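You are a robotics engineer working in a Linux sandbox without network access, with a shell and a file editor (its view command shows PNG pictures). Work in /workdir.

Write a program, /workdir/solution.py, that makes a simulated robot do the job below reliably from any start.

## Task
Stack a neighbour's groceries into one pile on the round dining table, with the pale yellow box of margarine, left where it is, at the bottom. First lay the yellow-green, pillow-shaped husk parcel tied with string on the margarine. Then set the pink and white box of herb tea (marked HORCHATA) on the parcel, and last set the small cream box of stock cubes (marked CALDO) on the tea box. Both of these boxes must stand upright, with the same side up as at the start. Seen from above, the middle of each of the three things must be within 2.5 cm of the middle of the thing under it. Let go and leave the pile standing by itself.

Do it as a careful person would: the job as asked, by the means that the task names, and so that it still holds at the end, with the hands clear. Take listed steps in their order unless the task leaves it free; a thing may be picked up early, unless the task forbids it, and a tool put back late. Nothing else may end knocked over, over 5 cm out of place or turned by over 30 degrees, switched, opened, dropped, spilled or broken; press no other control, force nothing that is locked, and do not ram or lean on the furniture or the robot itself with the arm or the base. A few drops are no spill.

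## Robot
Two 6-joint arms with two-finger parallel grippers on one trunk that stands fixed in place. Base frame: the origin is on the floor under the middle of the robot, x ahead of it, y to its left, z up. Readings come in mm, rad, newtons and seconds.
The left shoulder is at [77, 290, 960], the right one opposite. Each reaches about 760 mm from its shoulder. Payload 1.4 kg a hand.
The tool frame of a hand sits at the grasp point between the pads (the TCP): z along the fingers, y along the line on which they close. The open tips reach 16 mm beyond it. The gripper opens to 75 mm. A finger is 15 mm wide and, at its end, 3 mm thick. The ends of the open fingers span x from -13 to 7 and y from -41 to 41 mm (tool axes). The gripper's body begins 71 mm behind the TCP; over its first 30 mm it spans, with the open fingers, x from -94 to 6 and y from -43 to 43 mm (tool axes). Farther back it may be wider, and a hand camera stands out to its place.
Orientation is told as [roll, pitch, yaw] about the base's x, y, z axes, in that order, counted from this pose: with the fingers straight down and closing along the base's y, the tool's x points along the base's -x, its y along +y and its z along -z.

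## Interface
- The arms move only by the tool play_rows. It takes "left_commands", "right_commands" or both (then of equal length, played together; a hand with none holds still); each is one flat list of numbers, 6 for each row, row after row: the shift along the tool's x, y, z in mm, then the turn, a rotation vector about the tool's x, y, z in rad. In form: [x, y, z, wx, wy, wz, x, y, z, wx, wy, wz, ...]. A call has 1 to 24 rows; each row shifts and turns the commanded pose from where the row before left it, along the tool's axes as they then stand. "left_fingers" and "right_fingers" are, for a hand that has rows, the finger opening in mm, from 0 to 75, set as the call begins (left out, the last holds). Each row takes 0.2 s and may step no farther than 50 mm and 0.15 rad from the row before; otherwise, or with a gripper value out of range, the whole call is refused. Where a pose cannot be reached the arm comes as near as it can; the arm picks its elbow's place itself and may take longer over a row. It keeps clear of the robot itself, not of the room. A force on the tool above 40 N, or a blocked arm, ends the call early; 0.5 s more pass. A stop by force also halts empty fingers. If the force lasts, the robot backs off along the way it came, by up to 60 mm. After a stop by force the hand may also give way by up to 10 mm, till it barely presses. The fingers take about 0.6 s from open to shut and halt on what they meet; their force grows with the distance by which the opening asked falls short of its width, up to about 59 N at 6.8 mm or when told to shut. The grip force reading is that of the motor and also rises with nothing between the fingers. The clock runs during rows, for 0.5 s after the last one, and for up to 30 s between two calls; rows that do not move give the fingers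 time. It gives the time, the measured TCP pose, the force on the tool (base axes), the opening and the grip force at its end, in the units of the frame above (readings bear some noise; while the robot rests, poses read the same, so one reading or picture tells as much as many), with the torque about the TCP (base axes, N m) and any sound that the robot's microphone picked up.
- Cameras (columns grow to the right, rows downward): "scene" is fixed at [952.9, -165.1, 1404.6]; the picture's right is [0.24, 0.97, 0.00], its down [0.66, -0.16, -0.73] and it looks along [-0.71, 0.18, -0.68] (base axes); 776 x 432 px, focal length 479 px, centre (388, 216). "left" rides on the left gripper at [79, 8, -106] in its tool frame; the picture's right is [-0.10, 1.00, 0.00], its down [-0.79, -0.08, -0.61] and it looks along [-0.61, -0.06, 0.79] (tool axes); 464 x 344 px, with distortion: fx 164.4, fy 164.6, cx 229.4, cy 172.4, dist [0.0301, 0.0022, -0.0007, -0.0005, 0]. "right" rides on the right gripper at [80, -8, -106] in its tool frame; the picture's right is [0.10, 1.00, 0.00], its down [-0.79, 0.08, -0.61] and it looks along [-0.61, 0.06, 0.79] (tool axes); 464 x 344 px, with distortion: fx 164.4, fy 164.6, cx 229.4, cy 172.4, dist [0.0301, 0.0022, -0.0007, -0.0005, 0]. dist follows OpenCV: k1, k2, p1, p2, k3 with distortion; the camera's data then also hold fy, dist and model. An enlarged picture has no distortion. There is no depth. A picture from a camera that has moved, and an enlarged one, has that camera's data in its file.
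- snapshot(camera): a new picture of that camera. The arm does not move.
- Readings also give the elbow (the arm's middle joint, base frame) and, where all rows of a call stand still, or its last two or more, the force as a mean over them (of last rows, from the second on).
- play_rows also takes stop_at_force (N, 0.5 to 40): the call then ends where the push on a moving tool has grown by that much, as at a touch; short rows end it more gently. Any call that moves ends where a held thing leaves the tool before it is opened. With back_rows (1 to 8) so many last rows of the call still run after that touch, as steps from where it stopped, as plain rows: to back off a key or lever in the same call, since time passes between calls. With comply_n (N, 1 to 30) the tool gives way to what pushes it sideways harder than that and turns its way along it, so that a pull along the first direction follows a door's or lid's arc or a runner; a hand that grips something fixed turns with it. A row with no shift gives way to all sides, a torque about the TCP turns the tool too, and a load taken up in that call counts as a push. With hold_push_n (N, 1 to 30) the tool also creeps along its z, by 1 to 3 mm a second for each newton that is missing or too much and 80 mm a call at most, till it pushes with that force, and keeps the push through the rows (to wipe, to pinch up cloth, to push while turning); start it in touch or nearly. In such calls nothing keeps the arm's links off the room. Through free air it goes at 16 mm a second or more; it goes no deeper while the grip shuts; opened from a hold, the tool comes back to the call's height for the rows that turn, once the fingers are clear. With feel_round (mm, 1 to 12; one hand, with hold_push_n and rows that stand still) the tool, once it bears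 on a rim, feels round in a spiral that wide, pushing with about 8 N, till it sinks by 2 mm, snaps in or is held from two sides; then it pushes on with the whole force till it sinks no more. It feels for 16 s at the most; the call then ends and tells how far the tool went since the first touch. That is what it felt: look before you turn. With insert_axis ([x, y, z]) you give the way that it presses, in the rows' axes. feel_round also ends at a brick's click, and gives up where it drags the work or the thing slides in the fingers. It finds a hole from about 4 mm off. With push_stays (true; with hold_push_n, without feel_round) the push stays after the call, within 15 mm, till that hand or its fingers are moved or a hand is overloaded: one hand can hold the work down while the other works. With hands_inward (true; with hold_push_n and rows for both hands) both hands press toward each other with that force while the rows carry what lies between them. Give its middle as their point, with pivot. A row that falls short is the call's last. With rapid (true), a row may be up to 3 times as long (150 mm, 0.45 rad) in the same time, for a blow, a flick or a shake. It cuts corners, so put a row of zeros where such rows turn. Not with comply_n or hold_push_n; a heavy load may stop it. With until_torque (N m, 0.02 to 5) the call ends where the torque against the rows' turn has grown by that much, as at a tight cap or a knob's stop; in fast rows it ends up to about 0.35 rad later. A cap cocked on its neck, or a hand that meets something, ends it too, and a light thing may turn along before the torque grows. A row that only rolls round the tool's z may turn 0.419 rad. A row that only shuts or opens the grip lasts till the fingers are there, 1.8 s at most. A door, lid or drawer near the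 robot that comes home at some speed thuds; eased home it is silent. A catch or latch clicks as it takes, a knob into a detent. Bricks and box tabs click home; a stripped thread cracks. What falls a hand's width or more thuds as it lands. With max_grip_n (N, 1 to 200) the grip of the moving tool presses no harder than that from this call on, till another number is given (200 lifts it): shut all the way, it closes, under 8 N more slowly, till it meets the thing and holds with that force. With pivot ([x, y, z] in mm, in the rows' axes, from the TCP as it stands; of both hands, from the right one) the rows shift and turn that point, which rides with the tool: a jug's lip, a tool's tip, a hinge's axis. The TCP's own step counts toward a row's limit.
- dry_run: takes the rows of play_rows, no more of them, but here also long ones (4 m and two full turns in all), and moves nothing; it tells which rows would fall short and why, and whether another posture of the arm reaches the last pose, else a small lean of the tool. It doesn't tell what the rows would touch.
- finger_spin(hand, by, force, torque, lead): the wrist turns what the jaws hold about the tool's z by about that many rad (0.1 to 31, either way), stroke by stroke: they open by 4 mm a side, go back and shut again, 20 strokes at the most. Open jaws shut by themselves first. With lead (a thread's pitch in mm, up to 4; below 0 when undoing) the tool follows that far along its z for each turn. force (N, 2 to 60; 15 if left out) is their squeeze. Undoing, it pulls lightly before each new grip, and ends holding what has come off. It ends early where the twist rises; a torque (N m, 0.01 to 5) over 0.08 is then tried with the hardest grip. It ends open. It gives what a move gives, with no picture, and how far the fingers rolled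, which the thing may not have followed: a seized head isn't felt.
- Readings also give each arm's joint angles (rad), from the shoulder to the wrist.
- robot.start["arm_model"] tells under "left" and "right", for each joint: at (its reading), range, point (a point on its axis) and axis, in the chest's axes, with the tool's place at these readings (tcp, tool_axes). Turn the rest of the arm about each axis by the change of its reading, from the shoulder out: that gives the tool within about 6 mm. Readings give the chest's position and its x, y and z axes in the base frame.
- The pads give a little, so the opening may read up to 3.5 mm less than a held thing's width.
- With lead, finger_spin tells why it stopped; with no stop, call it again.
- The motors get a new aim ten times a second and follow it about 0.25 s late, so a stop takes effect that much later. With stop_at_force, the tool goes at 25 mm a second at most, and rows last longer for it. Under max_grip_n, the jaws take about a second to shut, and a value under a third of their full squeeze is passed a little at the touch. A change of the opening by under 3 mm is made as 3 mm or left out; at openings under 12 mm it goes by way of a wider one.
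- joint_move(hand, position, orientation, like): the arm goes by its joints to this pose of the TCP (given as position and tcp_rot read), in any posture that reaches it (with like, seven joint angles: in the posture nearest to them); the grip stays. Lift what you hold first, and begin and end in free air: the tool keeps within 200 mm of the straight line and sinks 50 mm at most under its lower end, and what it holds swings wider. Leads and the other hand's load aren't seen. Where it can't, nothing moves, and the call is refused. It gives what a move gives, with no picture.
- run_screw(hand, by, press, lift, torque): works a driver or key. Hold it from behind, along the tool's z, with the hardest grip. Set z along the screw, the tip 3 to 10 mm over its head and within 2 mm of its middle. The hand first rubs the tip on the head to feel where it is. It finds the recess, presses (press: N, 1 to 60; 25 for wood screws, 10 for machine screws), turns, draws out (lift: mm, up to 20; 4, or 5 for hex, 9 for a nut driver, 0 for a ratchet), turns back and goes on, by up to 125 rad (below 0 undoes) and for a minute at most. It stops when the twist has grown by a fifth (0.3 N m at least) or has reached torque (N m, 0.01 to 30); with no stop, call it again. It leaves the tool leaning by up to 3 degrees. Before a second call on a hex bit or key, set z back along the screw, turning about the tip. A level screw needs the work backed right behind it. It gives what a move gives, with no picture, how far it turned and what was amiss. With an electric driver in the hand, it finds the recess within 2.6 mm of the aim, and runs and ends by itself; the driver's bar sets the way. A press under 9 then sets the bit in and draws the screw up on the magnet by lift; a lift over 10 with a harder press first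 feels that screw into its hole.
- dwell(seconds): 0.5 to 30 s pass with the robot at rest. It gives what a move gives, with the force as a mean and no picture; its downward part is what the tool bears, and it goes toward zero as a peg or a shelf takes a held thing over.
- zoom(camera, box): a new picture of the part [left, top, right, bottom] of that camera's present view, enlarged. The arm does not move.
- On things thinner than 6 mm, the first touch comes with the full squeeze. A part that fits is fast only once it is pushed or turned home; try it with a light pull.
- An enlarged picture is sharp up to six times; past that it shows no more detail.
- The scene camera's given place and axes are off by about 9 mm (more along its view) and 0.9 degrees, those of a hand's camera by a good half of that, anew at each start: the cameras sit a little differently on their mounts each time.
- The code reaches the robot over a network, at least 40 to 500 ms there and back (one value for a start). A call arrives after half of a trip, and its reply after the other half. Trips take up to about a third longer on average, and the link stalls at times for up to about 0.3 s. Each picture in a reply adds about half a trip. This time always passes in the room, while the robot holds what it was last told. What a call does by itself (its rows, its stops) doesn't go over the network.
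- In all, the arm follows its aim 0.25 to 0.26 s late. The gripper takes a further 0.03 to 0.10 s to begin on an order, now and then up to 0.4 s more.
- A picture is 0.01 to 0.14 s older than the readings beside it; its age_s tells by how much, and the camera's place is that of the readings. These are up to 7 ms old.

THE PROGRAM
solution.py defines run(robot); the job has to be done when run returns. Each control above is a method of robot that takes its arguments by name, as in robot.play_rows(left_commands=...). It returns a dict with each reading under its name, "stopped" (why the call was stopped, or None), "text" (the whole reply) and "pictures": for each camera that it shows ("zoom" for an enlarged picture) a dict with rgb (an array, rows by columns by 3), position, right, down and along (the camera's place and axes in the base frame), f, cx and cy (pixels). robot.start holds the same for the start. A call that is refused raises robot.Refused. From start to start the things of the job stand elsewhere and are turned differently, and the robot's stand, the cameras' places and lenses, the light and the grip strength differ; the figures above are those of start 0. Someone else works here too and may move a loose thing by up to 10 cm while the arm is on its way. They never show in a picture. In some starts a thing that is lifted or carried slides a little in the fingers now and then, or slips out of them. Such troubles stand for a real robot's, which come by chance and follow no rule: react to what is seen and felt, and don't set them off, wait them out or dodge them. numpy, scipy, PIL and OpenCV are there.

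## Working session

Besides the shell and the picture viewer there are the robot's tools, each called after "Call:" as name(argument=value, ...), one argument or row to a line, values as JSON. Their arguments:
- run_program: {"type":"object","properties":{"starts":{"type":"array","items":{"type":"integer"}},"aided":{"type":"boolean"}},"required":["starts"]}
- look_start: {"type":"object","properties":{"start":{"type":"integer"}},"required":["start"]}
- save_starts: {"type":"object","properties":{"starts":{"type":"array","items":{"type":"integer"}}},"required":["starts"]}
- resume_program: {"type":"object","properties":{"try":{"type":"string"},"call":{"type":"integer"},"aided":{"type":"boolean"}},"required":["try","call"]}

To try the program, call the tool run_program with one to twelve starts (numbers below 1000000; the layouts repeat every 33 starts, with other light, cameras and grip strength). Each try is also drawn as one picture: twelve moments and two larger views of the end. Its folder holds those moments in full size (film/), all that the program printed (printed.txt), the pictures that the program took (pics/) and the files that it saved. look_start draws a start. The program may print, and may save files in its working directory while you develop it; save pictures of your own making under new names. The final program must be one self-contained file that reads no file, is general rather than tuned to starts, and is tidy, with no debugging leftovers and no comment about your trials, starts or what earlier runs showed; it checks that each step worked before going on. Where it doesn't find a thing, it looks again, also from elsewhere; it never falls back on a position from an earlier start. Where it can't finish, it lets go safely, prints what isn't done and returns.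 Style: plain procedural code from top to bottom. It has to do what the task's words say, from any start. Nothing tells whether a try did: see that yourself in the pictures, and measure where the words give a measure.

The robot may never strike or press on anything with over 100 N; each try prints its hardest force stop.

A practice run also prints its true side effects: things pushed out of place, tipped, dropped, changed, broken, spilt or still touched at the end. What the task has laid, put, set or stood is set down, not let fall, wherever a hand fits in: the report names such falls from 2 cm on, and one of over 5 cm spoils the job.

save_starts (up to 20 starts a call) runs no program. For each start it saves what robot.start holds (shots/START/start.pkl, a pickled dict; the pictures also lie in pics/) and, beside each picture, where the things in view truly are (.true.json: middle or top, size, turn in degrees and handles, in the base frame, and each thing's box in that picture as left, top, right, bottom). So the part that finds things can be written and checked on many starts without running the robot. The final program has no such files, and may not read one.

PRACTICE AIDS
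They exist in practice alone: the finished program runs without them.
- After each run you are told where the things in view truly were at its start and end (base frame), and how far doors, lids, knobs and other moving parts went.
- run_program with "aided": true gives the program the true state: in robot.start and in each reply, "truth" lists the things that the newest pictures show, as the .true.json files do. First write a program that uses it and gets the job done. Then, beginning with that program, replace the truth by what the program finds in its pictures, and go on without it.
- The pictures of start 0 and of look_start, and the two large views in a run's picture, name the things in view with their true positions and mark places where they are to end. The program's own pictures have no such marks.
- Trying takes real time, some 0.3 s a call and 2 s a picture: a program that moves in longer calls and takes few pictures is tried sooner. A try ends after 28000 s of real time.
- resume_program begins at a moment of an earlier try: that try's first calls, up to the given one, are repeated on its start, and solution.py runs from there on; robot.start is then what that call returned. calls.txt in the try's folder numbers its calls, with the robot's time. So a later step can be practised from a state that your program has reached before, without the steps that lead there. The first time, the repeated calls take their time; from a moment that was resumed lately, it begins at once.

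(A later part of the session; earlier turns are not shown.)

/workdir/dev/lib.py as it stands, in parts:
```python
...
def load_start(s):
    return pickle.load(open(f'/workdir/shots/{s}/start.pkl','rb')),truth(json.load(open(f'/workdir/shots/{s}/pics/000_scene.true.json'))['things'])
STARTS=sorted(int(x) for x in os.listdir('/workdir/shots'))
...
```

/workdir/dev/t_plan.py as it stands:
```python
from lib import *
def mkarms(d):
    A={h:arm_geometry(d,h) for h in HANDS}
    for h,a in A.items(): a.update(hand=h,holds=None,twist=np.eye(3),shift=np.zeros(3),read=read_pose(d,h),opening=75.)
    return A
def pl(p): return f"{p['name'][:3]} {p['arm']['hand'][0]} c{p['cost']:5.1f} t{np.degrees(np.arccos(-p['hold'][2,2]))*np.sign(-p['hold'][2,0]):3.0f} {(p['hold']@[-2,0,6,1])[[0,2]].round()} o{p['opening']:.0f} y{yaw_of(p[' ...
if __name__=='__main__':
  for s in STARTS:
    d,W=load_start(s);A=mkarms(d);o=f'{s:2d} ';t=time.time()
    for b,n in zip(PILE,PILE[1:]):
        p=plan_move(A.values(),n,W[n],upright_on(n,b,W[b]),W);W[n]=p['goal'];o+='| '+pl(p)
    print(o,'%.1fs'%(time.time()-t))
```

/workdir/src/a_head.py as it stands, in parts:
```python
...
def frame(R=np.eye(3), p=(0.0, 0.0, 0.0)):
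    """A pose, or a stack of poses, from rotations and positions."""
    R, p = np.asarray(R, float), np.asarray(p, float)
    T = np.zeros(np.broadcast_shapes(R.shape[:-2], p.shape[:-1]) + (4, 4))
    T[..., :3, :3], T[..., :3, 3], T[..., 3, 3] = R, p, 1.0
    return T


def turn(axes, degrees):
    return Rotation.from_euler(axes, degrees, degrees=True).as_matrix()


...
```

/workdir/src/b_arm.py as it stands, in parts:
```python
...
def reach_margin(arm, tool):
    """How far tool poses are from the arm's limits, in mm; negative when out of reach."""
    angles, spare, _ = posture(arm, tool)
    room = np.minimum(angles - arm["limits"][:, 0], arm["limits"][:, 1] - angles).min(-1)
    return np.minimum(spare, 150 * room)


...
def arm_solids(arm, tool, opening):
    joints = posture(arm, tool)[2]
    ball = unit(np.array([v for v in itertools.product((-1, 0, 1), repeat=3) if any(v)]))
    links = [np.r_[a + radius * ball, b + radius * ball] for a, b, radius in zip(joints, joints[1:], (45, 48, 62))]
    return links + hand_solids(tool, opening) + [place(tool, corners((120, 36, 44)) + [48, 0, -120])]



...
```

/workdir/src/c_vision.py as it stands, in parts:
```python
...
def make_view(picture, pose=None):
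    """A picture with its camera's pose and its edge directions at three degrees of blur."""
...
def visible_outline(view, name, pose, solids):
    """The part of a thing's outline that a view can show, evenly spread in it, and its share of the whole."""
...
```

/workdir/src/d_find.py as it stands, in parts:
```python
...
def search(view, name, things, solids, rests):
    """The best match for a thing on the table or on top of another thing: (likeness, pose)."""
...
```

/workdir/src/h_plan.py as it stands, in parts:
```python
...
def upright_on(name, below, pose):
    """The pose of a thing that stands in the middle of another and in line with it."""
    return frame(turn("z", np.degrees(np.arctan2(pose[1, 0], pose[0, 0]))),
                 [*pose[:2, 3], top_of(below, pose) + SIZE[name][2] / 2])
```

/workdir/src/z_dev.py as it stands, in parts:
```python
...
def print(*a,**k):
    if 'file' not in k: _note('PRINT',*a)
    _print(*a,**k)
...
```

View /workdir/start0/pics/000_scene.png

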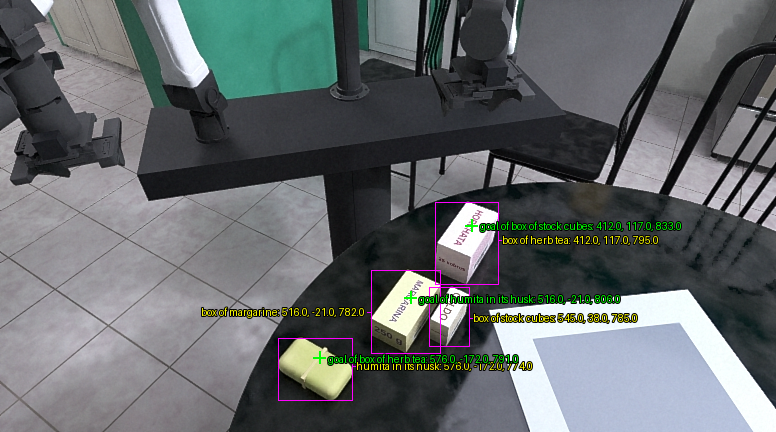

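View /workdir/dev/v.png

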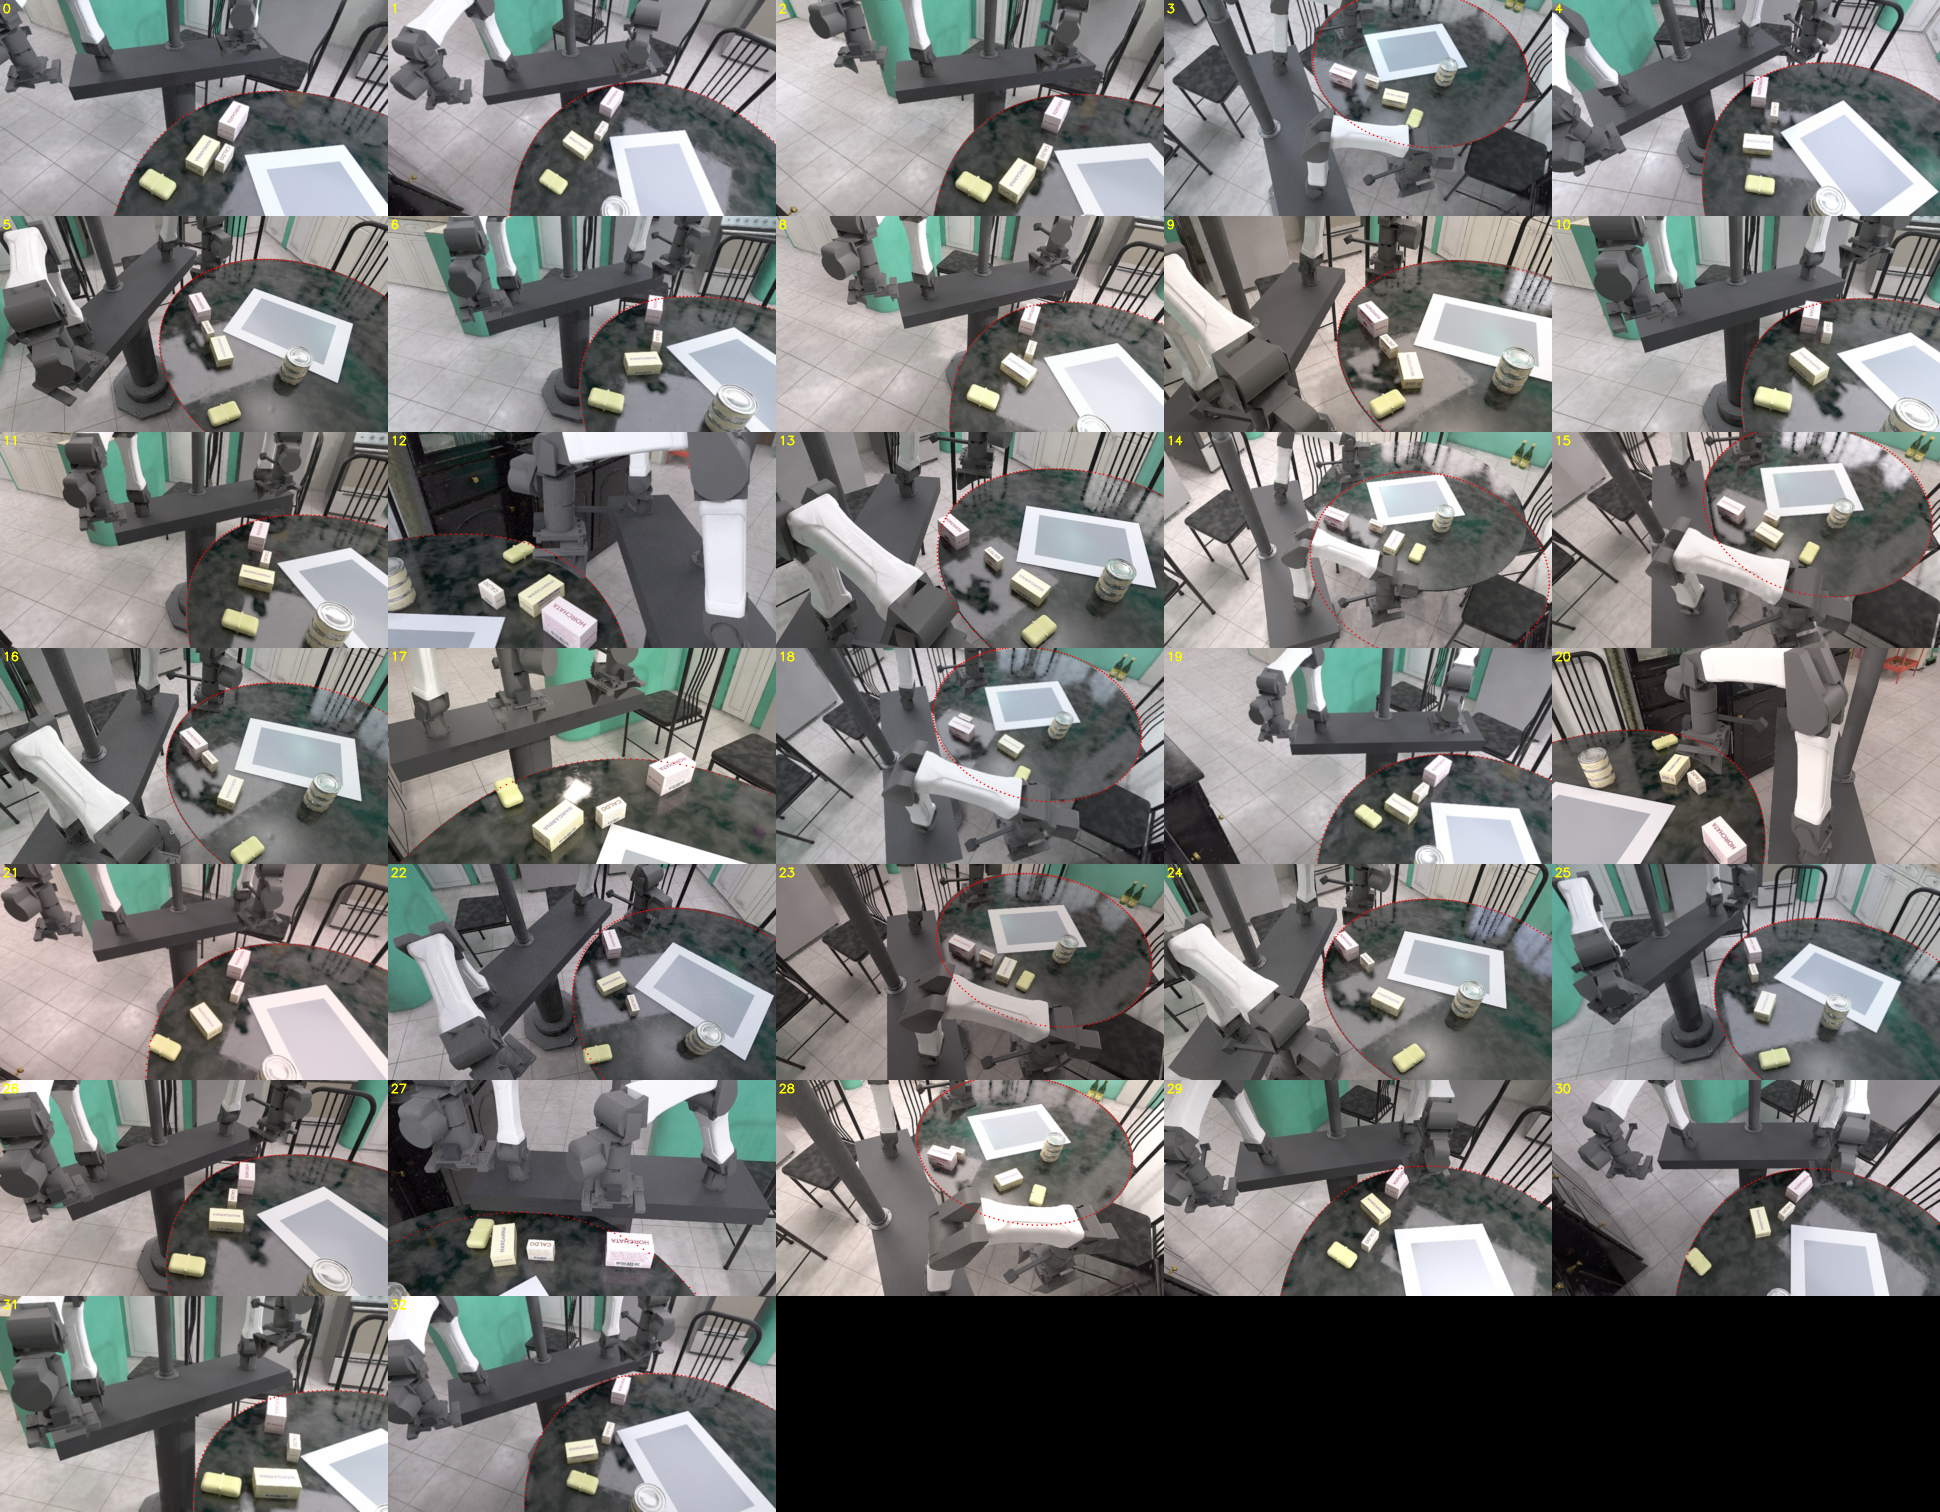

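```bash
cd /workdir/dev && cat > t_park.py <<'E'
from lib import *
from t_plan import mkarms
def post(arm,swing,r=250,z=30,tilt=10):
    R=turn('z',swing if arm['hand']=='left' else -swing)
    return frame(R@turn('y',-tilt)@FINGERS_DOWN,arm['base']+R@[r,0,z])
for s in STARTS:
    d,W=load_start(s);A=mkarms(d);v=make_view(d['pictures']['scene']);o=f'{s:2d} '
    for h,a in A.items():
        p=a['read'][:3,3]-a['base'];o+=f"{h[0]} az{np.degrees(np.arctan2(p[1],p[0]))*(1 if h=='left' else -1):4.0f} r{np.hypot(*p[:2]):.0f} z{p[2]:4.0f} "
    P=dict(W)
    for b,n in zip(PILE,PILE[1:]): P[n]=upright_on(n,b,P[b])
    for sw in ((25,25),(45,45),(-25,45),(45,-25)):
        S=[x for a,w in zip(A.values(),sw) for x in arm_solids(a,post(a,w),75)]
        o+=' | %.2f %.2f'%(min(visible_outline(v,n,W[n],S)[2] for n in W),min(visible_outline(v,n,P[n],S)[2] for n in W))
    print(o,W['margarine'][:2,3])
a=A['left'];print(a['base'],[reach_margin(a,post(a,25,r,z,t)).round() for r,z,t in((250,30,10),(250,50,15),(220,0,0),(280,60,20))],a['limits'])
E
OMP_NUM_THREADS=1 python t_park.py
```

```text
 0 l az -34 r296 z  41 r az  37 r258 z   4  | 1.00 1.00 | 1.00 1.00 | 1.00 1.00 | 1.00 1.00 [516. -21.]
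 1 l az -31 r271 z  57 r az  37 r261 z  36  | 1.00 1.00 | 1.00 1.00 | 1.00 1.00 | 1.00 1.00 [447. -69.]
 2 l az -36 r306 z   6 r az  39 r263 z  63  | 1.00 1.00 | 1.00 1.00 | 1.00 1.00 | 1.00 1.00 [589. -91.]
 3 l az -16 r279 z   6 r az  26 r261 z  50  | 0.80 1.00 | 1.00 1.00 | 1.00 1.00 | 0.00 0.40 [520.  19.]
 4 l az   5 r291 z   6 r az  25 r260 z   4  | 1.00 1.00 | 1.00 1.00 | 1.00 1.00 | 1.00 1.00 [497.  32.]
 5 l az -38 r328 z   7 r az  43 r261 z  57  | 1.00 1.00 | 1.00 1.00 | 1.00 1.00 | 1.00 1.00 [501. -73.]
 6 l az -13 r261 z   4 r az  28 r259 z   3  | 1.00 1.00 | 1.00 1.00 | 1.00 1.00 | 1.00 1.00 [539.  -3.]
 8 l az -46 r273 z  60 r az  43 r256 z  61  | 1.00 1.00 | 1.00 1.00 | 1.00 1.00 | 1.00 1.00 [488. -89.]
 9 l az -17 r285 z   7 r az  28 r259 z   4  | 1.00 1.00 | 1.00 1.00 | 1.00 1.00 | 1.00 1.00 [504.  12.]
10 l az -11 r251 z  70 r az  27 r261 z  36  | 1.00 1.00 | 1.00 1.00 | 1.00 1.00 | 1.00 1.00 [443.   8.]
11 l az -32 r283 z   6 r az  36 r260 z   4  | 1.00 1.00 | 1.00 1.00 | 1.00 1.00 | 1.00 1.00 [515. -21.]
12 l az -36 r311 z   7 r az  36 r259 z  33  | 0.00 0.33 | 0.73 1.00 | 0.88 0.67 | 0.73 1.00 [408.  19.]
13 l az -32 r276 z  70 r az  35 r262 z   4  | 1.00 1.00 | 1.00 1.00 | 1.00 1.00 | 0.00 1.00 [542. -46.]
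14 l az -18 r293 z   6 r az  34 r259 z   4  | 0.47 0.47 | 1.00 1.00 | 1.00 1.00 | 0.00 1.00 [527. -59.]
15 l az -32 r279 z  61 r az  35 r259 z  53  | 0.53 0.87 | 1.00 1.00 | 1.00 1.00 | 0.00 0.00 [399. -33.]
16 l az -32 r282 z  35 r az  31 r259 z   3  | 1.00 1.00 | 1.00 1.00 | 1.00 1.00 | 0.61 1.00 [462. -13.]
17 l az -33 r290 z   7 r az -36 r304 z   6  | 1.00 1.00 | 1.00 1.00 | 1.00 1.00 | 1.00 1.00 [ 507. -120.]
18 l az -16 r276 z   6 r az  30 r260 z  33  | 0.00 1.00 | 1.00 1.00 | 1.00 1.00 | 0.00 0.00 [499. -12.]
19 l az -29 r259 z  53 r az  27 r261 z  31  | 1.00 1.00 | 1.00 1.00 | 1.00 1.00 | 1.00 1.00 [470.  19.]
20 l az -32 r279 z  38 r az  32 r261 z   4  | 0.00 0.00 | 0.00 0.00 | 0.74 0.65 | 0.00 0.00 [516. -47.]
21 l az -22 r312 z   7 r az  37 r259 z  61  | 1.00 1.00 | 1.00 1.00 | 1.00 1.00 | 1.00 1.00 [585. -83.]
22 l az -19 r293 z   6 r az  29 r262 z   4  | 1.00 1.00 | 1.00 1.00 | 1.00 1.00 | 1.00 1.00 [378.  60.]
23 l az -10 r241 z  28 r az  24 r261 z   4  | 1.00 1.00 | 1.00 1.00 | 1.00 1.00 | 0.00 0.00 [435.  26.]
24 l az -30 r266 z  50 r az  27 r260 z   4  | 1.00 1.00 | 1.00 1.00 | 1.00 1.00 | 0.78 1.00 [485. -18.]
25 l az -30 r262 z  45 r az  35 r259 z   3  | 1.00 1.00 | 1.00 1.00 | 1.00 1.00 | 1.00 1.00 [590. -68.]
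26 l az -18 r287 z   7 r az  31 r261 z   4  | 1.00 1.00 | 1.00 1.00 | 1.00 1.00 | 1.00 1.00 [436.  -8.]
27 l az -57 r388 z   8 r az  14 r185 z  65  | 1.00 1.00 | 1.00 1.00 | 1.00 1.00 | 1.00 1.00 [ 277. -303.]
28 l az -13 r257 z  65 r az  20 r259 z   2  | 1.00 1.00 | 1.00 1.00 | 1.00 1.00 | 0.00 0.00 [498.  26.]
29 l az -15 r268 z   6 r az  23 r260 z   4  | 1.00 1.00 | 1.00 1.00 | 1.00 1.00 | 1.00 1.00 [339.  94.]
30 l az -14 r264 z   6 r az  29 r260 z   4  | 1.00 1.00 | 1.00 1.00 | 1.00 1.00 | 1.00 1.00 [427.  16.]
31 l az -27 r235 z  65 r az  22 r261 z   4  | 1.00 1.00 | 1.00 1.00 | 1.00 1.00 | 1.00 1.00 [518.  31.]
32 l az -10 r238 z  47 r az  24 r262 z   5  | 1.00 1.00 | 1.00 1.00 | 1.00 1.00 | 1.00 1.00 [465. -27.]
[ 60.1 299.9 959.8] [np.float64(50.0), np.float64(51.0), np.float64(45.0), np.float64(60.0)] [[-3.   2.6]
 [-1.5  2.1]
 [-0.2  2.8]
 [-1.3  1.8]
 [-1.5  1.5]
 [-2.1  2.1]]
```

```bash
cd /workdir && cut -c1-200 runs/006_start10/dev.txt | grep -v truth | sed -n 8,52p
```

```text
[8] follow r d [ 11.   14.3 -52.4] err [-2.7  1.2 -0.2] [0.6 0.3 0.1] z814.4 F [-0.8, -0.5, 1.4] w75.1 m153
[9] FIX r chg [-0.5 -1.  -0.1] [-0.  -0.1 -0.1] shift [ 4.3 -2.5 -2.6] [-2.   0.8  2.8] {'p': 0.82, 'm': 0.73, 'c': 0.51} 0.3s
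[10] follow r d [ 5.1  1.1 -4.3] err [-2.2 -0.2 -2.6] [-0.   0.5  0.1] z807.4 F [-3.4, -1.0, 1.1] w75.1 m150
[11] follow r d [2.2 0.2 2.6] err [-0.2 -0.1 -1.6] [-0.1  0.2 -0.2] z808.4 F [-4.1, -1.4, 0.8] w75.1 m149
[12] follow r d [ 3.8  3.7 -9.1] err [-0.2 -0.7  1.7] [-0.1  0.1 -0.1] z801.0 F [-3.4, -1.3, 1.4] w75.1 m147
[13] follow r d [  3.3   3.9 -11.4] err [ 1.3 -0.1  0.9] [-0.  -0.1  0.1] z790.5 F [-2.9, -1.8, 0.6] w75.1 m144
[14] follow r d [ 0.8  2.2 -7.2] err [-0.1  0.  -0.1] [-0.1  0.   0.1] z783.2 F [-2.6, -0.9, 1.7] w75.1 m144
[15] FIX r chg [-0.3 -0.4 -0.4] [ 0.3  0.1 -0. ] shift [ 4.  -2.9 -3. ] [-1.7  0.8  2.8] {'p': 0.76, 'm': 0.61, 'c': 0.51} 0.3s
[16] follow r d [ 1.4  0.7 -2.7] err [ 0.6  0.3 -1. ] [0.2 0.  0.1] z779.6 F [-4.0, -1.8, 1.3] w75.1 m143
[17]    rows right {'right_fingers': 0.0, 'max_grip_n': 5.0} w 54.5 F 3.8 
[18]    rows right {} w 54.5 F 3.8 
[19] follow r d [ 0.  0. 30.] err [ -6.3  -1.5 -14.7] [-0.7  1.7 -0. ] z794.6 F [-0.8, -0.7, -4.6] w54.5 m138
[20] follow r d [ 6.3  1.5 14.7] err [-0.8 -0.1  0.3] [-0.3  0.1  0.1] z809.6 F [-0.5, 0.2, -3.6] w54.5 m136
[21] LOAD parcel chg [-0.1  0.2  0.9  0.2 -1.7 -0. ] 0.80 at [ 492.6 -152.9  803.7] foot789.7 tilt1.2
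[21] === SET parcel right cost0.0 tilt25 [-4.3  0.   6.6] 75.0 [442.4   7.6 819. ] yaw5
[22] follow r d [-50.4 163.1  55.4] err [ 4.6 -1.  12.2] [ 0.8 -1.7  0.3] z877.3 F [-3.5, -4.5, -2.0] w54.5 m76
[23] follow r d [ -4.6   1.  -12.2] err [0.3 0.1 0. ] [-0.4 -0.2 -0.3] z865.1 F [-3.6, -4.7, -0.3] w54.5 m74
[24] LOAD parcel chg [-0.1  0.1 -0.  -0.1  0.6 -0. ] 0.73 at [443.4   8.1 859.2] foot845.2 tilt0.4
[24] FIX r chg [ 0.9 -3.6 -1. ] [-0.7 -0.6  0. ] shift [ 4.8 -6.6 -4. ] [-2.4  0.3  2.8] {'m': 0.9} 0.8s
[25] follow r d [ -1.1   3.5 -19.2] err [2.4 0.7 3.1] [-0.  -0.2 -0.1] z848.1 F [-0.5, 0.6, 1.2] w54.5 m78
[26] LOAD parcel chg [-0.1 -0.  -0.1 -0.2 -0.3  0.1] 0.73 at [445.8   8.7 842.5] foot828.5 tiltnan
[26] FIX r chg [-0.3  0.1  0. ] [-0.1  0.   0.1] shift [ 4.5 -6.5 -4. ] [-2.5  0.3  2.9] {'m': 0.87} 0.2s
[27] follow r d [ -2.1  -0.8 -13.4] err [-0.2 -0.4 -1. ] [ 0.1 -0.1  0.1] z833.9 F [-0.9, -0.5, 0.6] w54.5 m83
[28] LOAD parcel chg [-0.   0.1  0.1  0.2  0.1 -0.1] 0.74 at [442.9   7.4 828. ] foot814.0 tiltnan
[28] FIX r chg [-0.   0.1  0.3] [0. 0. 0.] shift [ 4.5 -6.4 -3.7] [-2.5  0.3  2.9] {'m': 0.82} 0.1s
[29] follow r d [ 0.4  0.5 -5.3] err [-0.   0.6  1.8] [-0.  -0.   0.1] z830.8 F [0.4, -0.2, 0.3] w54.5 m84
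[30] follow r d [ 0.  -0.6 -5.3] err [ 0.3  0.6 -0.5] [-0.  -0.   0.1] z825.0 F [1.4, 1.1, 1.5] w54.5 m85
[32]    rows right {'right_fingers': 75.0} w 74.5 F 0.1 
[33] follow r d [-36.1  -2.7  82.5] err [ -1.   -0.7 -12.9] [-0.3  1.  -0.1] z894.5 F [0.4, 0.6, -2.1] w74.5 m85
[34] follow r d [ 1.   0.7 12.9] err [-0.4  0.4  1.9] [ 0.1 -0.1 -0.1] z909.3 F [1.8, 0.8, -1.4] w74.5 m82
[35] FIX r chg [ 1.4  0.8 -1.2] [-0.1  0.2  0.1] shift [ 5.9 -5.6 -4.9] [-2.6  0.6  3. ] {'m': 0.78, 'c': 0.66, 'p': 0.82} 0.4s
[35] things {'m': array([443.1,   8.1, 782.5]), 't': array([247.2, 178.1, 795. ]), 'c': array([344., 175., 785.]), 'p': array([443.5,   8.4, 819. ])}
[36] follow r d [-145.  -399.4  101.9] err [-2.3  1.4  2.2] [-0.  -1.  -0.2] z1012.2 F [-0.4, 0.5, -1.4] w74.5 m11
[36] === PICK tea right cost0.1 tilt25 [ 4.3 -0.  17.6] 75.0 [443.5   8.4 868. ] yaw-175
[38] follow r d [ 26.  533.9 -99.9] err [ 0.9 -0.1  7.8] [ 0.6 -0.4 -0.3] z920.1 F [-3.5, -4.4, -0.7] w74.5 m28
[39] FIX r chg [ 1.2  4.9 -3.5] [ 0.3 -2.2 -0. ] shift [ 7.1 -0.8 -8.4] [-2.3 -1.7  2.9] {'t': 0.85, 'c': 0.78} 1.2s
[40]    rows right {'right_fingers': 75.0} w 74.5 F 0.1 
[41] follow r d [ -7.8   1.2 -22.5] err [0.8 0.5 1.7] [-0.  -0.3  0.1] z895.8 F [-0.9, -1.0, 1.3] w74.5 m31
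[42] follow r d [-13.2  11.9 -39.2] err [1.2 0.4 2.6] [ 0.3 -0.1  0.3] z859.2 F [0.8, 0.1, 2.8] w74.5 m41
[43] FIX r chg [ 1.8 -1.9  0.3] [ 0.2 -0.1  0. ] shift [ 8.9 -2.7 -8.1] [-2.2 -1.8  2.9] {'t': 0.87, 'c': 0.88} 0.3s
[44] follow r d [-3.3  3.3 -8.1] err [-0.7  0.5 -2. ] [ 0.2  0.2 -0.1] z850.0 F [0.1, -1.8, 0.4] w74.5 m42
[45] follow r d [ 0.7 -0.5  2. ] err [-0.7 -0.4 -2.2] [ 0.1  0.2 -0.1] z849.8 F [-3.4, -5.3, -1.4] w74.5 m42
[46] follow r d [0.7 0.4 2.2] err [-0.6 -0.2 -0.3] [-0.2 -0.  -0.1] z851.7 F [-2.6, -5.6, -1.4] w74.5 m41
[47] follow r d [ -4.4   5.2 -14.9] err [1.4 0.9 4.1] [ 0.2 -0.   0. ] z840.9 F [0.4, -1.6, 1.2] w74.5 m42
[48] follow r d [ -6.4   4.1 -19.3] err [ 0.3 -0.2  1.2] [ 0.2  0.1 -0. ] z822.8 F [-0.7, -1.5, 2.3] w74.5 m46
```

```bash
cd /workdir && ls runs/006_start16 | grep -v dev_ ; ls runs/006_start16/film | head -20; python - <<'E'
import cv2,numpy as np
ims=[cv2.imread(f'/workdir/shots/{s}/pics/000_scene.png') for s in (8,19,29,6)]
cv2.imwrite('/workdir/dev/v.png',np.vstack([np.hstack(ims[:2]),np.hstack(ims[2:])]))
E
```

```text
calls.txt
dev.txt
film
film.png
log.pkl
pics
printed.txt
solution.py
00_0s.png
01_12s.png
02_24s.png
03_42s.png
04_58s.png
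05_72s.png
06_90s.png
07_101s.png
08_122s.png
09_143s.png
10_163s.png
11_182s.png
```

View /workdir/dev/v.png

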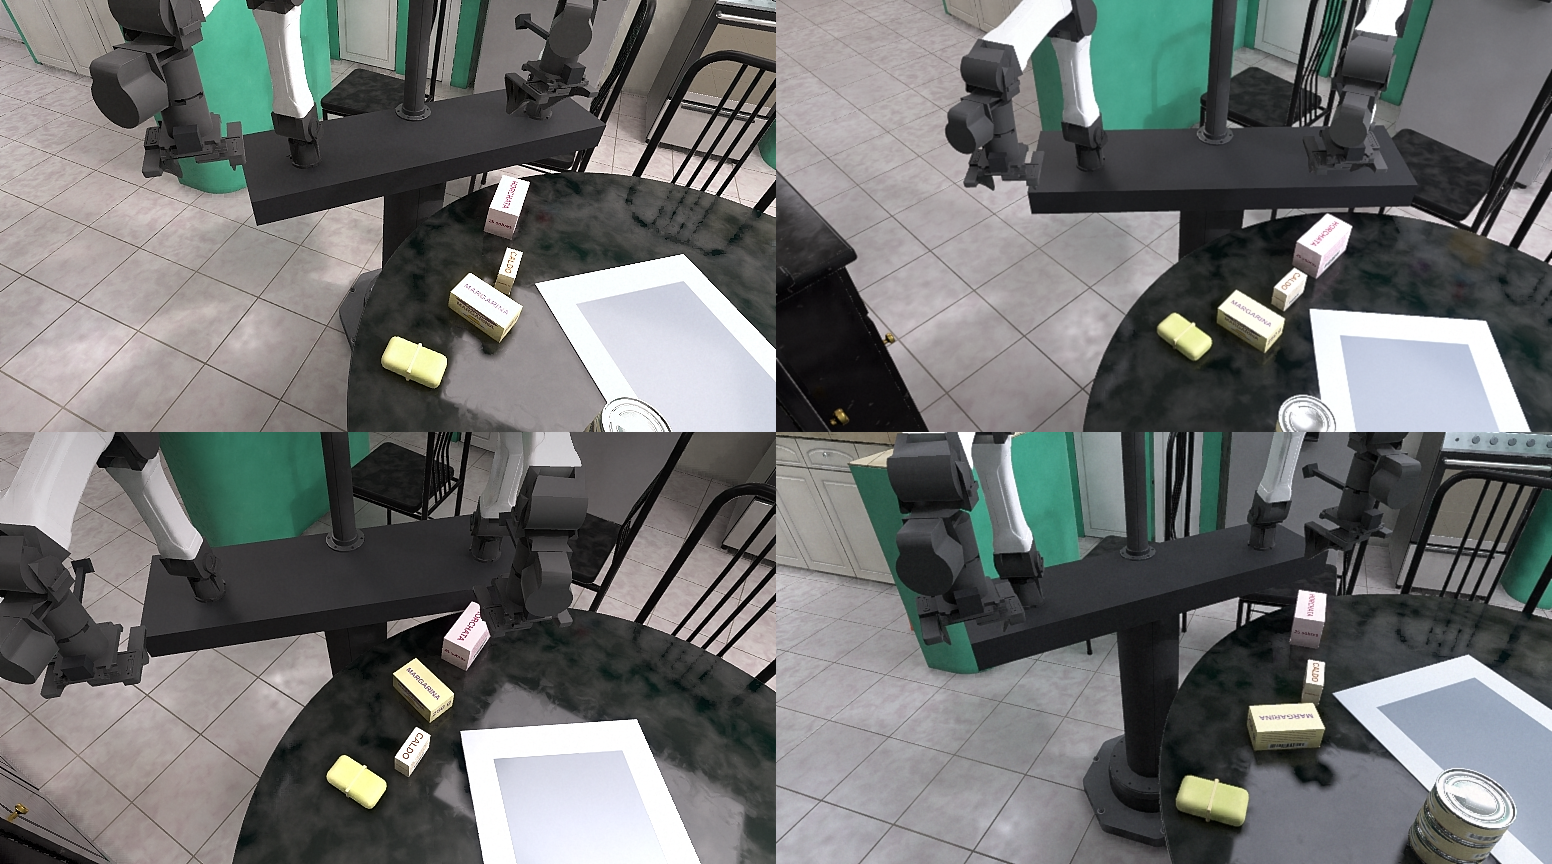

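```bash
cd /workdir/dev && cat > /tmp/c.py <<'E'
import sys;sys.path.insert(0,'/workdir/dev')
from lib import *
def ray(s,u,z):
    p=load_start(s)[0]['pictures']['scene'];d=np.array(p['along'])+np.array(p['right'])*(u[0]-p['cx'])/p['f']+np.array(p['down'])*(u[1]-p['cy'])/p['f']
    return p['position']+d*(z-p['position'][2])/d[2]
for s,us in ((0,[((612,165),460),((690,2),900),((690,2),1000)]),(8,[((590,160),460),((652,3),900),((652,3),1000)]),(29,[((597,160),460),((680,25),900),((680,25),1000)]),(19,[((700,222),460),((765,90),800)])):
    print(s,[ray(s,*u) for u in us])
E
python /tmp/c.py
```

```text
0 [array([-102.3,  854.1,  460. ]), array([-278.9, 1074.9,  900. ]), array([ -34.8,  829.2, 1000. ])]
8 [array([-140.2,  757.6,  460. ]), array([-396.5, 1076.3,  900. ]), array([-164.5,  794.5, 1000. ])]
29 [array([-150.6,  836.8,  460. ]), array([-195.6,  929.7,  900. ]), array([ -44.4,  778.5, 1000. ])]
19 [array([-109.5,  846. ,  460. ]), array([-296.2, 1002.9,  800. ])]
```

```bash
cd /workdir && for s in 1 2 4 5 6 8 9 10 11 13 16 21; do echo -n "$s: "; grep LOAD runs/006_start$s/dev.txt | python -c "
import sys,re
for l in sys.stdin:
    m=re.search(r'LOAD (\w+) chg \[(.*?)\] (\S+)',l);v=[float(x) for x in m[2].split()];big=max(map(abs,v))
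    print(m[1][0]+m[3][1:]+('(%.0f)'%big if big>2.5 else ''),end=' ')
print()"; done; for s in 1 2 4 5 6 8 9 10 11 13 16 21; do echo -n "$s: "; grep FIX runs/006_start$s/dev.txt | grep -o "{.*}" | tr -d "' :" | sed 's/0\././g;s/,//g' | tr -d '\n'; echo; done
```

```text
1: p.82 p.71 p.71 p.76 t.87 t.75 t.76 t.76 c.86 c.70 c.64 c.70 
2: p.66 p.83(5) p.55(3) p.67 t.83(5) t.82 t.82 t.83 t.81 t.70 t.68 t.71 c.77 c.55 c.51 c.62 
4: p.56 p.52 p.50 p.40 t.92 t.74 t.79 t.79 c.81(4) c.62(4) c.65 c.64 
5: p.87 p.73 p.72(3) p.74(10) t.82 t.77 t.78 t.78 c.89(6) c.81 c.67 c.75 
6: p.74 p.66(5) p.68(5) p.71 t.85 t.65 t.68 t.62 c.83 c.62(3) c.57 c.58 
8: p.73 p.55 p.52 p.50(4) t.84 t.75 t.71 t.72 c.77 c.64 c.62 c.63 
9: p.76 p.67(4) p.51(3) p.55 t.84 t.83 t.84 t.82 c.79 c.78 c.78 c.78 
10: p.80 p.73 p.73 p.74 t.84 t.77 t.78 t.79 c.81 c.69 c.69 c.71 
11: p.57 p.59 p.60 p.54(3) t.86 t.74 t.76 t.77 
13: p.88 p.77(14) p.77 p.76 t.83 t.68(5) t.73 t.75 c.92 c.76 c.72 c.76 
16: p.82 p.66 p.68 p.66 t.91 t.81 t.82 t.82 c.82 c.72 c.82 c.81 
21: p.64(6) p.49(8) p.61 p.69 t.81 t.81(3) t.78(4) t.84(4) c.73 c.59(4) c.64 c.66 
1: {p.87m.79c.71}{p.82m.65c.73}{p.76m.63}{m.89t.82c.67}{m.91t.83c.69}{m.79t.76c.7}{m.77t.75c.64p.81}{t.84}{t.89}{t.92}{m.74c.82p.69}{m.77c.83}{m.73c.82}{m.54c.7t.74}{m.72c.91p.41t.77}{m.77c.9p.63}{m.79c.79}{t.91}{t.88}{m.74t.8}{m.63t.76c.51}{m.57t.67c.44}{m.53t.67c.45}
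2: {p.86m.69t.7c.58}{p-.04m.56t.53c.63}{p.87m.65t.69c.6}{p.76m.74t.56}{p.75m.78t.34}{m.95c.92}{m.87c.72}{m.87c.79}{m.83c.8p.51}{m.87c.83p.52}{m.33t.89c.2p.75}{t.81p.86}{t.71}{p.2}{m.45p.01}{p.28}{m.12c.24p-.13t.23}{m.77c.89p.68t.81}{m.79c.96p.59t.75}{m.76p.54t.78}{m.91p.44}{m.83p.59}{m.86c.85p.57}{m.81c.82p.63t.75}{m.74c.8p.51t.83}{m.52c.73t.81}{m.64c.7t.81}{t.76}{t.66}{p.73t.65}{p.69t.63c.7}
4: {p.87m.8c.66}{p.79m.82c.66}{p.74m.64}{m.9t.75c.75}{m.86t.72c.73}{m.8t.7c.71}{m.76t.8c.77p.75}{m.73t.93c.85p.93}{m.69t.94c.81p.87}{m.75t.89}{m.71c.76p.72}{m.66c.79}{m.68c.81}{m.78c.85t.75}{m.76c.89p.41t.71}{m.68c.87p.25t.82}{m.53c.67}{m.71p.47t.86}{m.75p.5t.78}{m.78p.5t.79}{m.74p.41t.79c.77}
5: {p.85m.67t.59c.67}{p.01m.71c.62}{p.87m.71t.69c.66}{p.77m.71t.6c.62}{p.76m.66t.57c.59}{m.94c.98}{m.92c.98}{m.91c.98}{m.8c.96p.78}{m.61t.89c.75p.91}{m.6t.87c.63p.83}{t.89p.78}{p.49}{m.4p.59}{m.79}{m.75c.88t.89}{m.67c.89t.75}{c.84t.95}{c.67t.74}{t.96}{t.95}{t.93}{t.9c.77}
6: {p.86m.7t.54c.66}{p.8m.64c.69}{p.72m.72c.61}{m.86t.71c.79}{m.8t.7c.75}{m.79t.66c.77}{m.77t.78c.77p.65}{m.52t.86c.68p.59}{m.57t.87c.6p.55}{m.62t.85c.6p.7}{m.56p.94}{m.52}{m.62}{m.75p.15t.71}{m.58c.86p.6t.73}{m.57c.82p.58t.68}{m.55c.76t.75}{t.83}{t.77}{t.78}{m.78p.78t.68c.56}
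8: {p.87m.69t.62c.61}{p-.03m.7c.65}{p.89m.66c.75}{p.78m.63c.7}{p.73m.7}{m.87c.76}{m.82c.7}{m.84c.68}{m.73t.75c.71p.82}{t.84}{t.82}{t.85}{c.84}{c.75p.54}{m.48c.79}{m.57c.79t.74}{m.79c.81p.3t.72}{m.84c.82t.9}{m.76c.7t.68}{t.84}{t.75}{t.73}{t.68c.48}{m.63t.69c.34}{m.52t.69c.35}
9: {p.85m.62t.72c.66}{p.78m.65t.67c.55}{p.71m.68t.7c.43}{m.84t.82c.76}{m.77t.74c.74}{m.84t.69c.71}{m.79t.81c.75p.56}{m.67t.93c.68p.77}{m.51t.9c.67p.76}{m.22t.91p.79}{m.83p.62}{m.77p.72}{m.73}{m.74c.85t.87}{m.67c.89p.47t.76}{m.71c-.11p.33t.71}{m.79c.88p.5t.84}{m.78c.78}{c.74}{t.84}{t.84}{m.6t.83}{m.74t.81c.71}
10: {p.88m.8t.65c.59}{p.82m.73c.51}{p.76m.61c.51}{m.9}{m.87}{m.82}{m.78c.66p.82}{t.85c.78}{t.87c.88}{t.88c.88}{m.49c.67p.54}{m.67c.7}{m.64c.71}{m.6c.64t.89}{m.71c.9p.45t.84}{m.81c.91}{c.73}{t.93}{m.77t.92}{m.69t.92}{m.79t.89c.7}
11: {p.87m.77c.78}{p.79m.74c.66}{p.69m.68}{m.87t.8c.8}{m.87t.73c.78}{m.84t.73c.79}{m.76t.87c.77p.72}{t.86c.95}{t.88}{t.88}{m.78c.74p.82}{m.7c.74}{m.75c.75}{m.73c.73t.81}{m.78c.81p.58t.86}{m.74c.8p.75t.9}{c.39t.84}{m.76c.82p.28t.85}{m.75c.82p.75t.9}{c.44}{m.73c.83p.29t.87}{m.81c.85p.86t.91}{c.48t.74}
13: {p.86m.65c.67}{p.01m.54c.66}{p.85m.72t.67c.65}{p.79m.63t.56c.59}{p.77m.62c.59}{m.96}{m.91}{m.89}{m.87p.67}{t.87}{t.84}{t.85}{m.81p.3}{m.85p.34}{m.88}{m.8c.71t.79}{m.6c.83p.16t.79}{m.62c.87p.35t.8}{m.4c.65t.82}{t.92}{t.82}{t.8}{t.82c.72}
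16: {p.85m.73t.54c.66}{p.82m.64c.56}{p.74m.64c.39}{m.82t.72c.82}{m.81t.69c.8}{m.79t.67c.74}{m.66t.65c.74p.7}{m.52t.86c.82p.69}{m.52t.89c.76p.77}{m.69t.91}{m.72p.69}{m.71p.31}{m.81}{m.78c.79t.83}{m.63c.89p.37t.75}{m.66c.85p.53t.8}{m.76c.63t.83}{t.82}{t.82}{t.84}{m.45t.81c.59}
21: {p.87m.86t.55c.64}{p.78m.72c.67}{p.75m.65c.57}{m.93c.6}{m.9c.64}{m.87c.59}{m.84c.75p.76}{m.59t.8c.76p.8}{t.83c.87p.78}{t.85}{p.73}{p.58}{m.61p.65}{m.71p.62t.73}{m.68c.81p.68t.82}{m.63c.75t.78}{m.43c.65t.84}{t.94}{t.81}{t.8}{t.77c.77}
```

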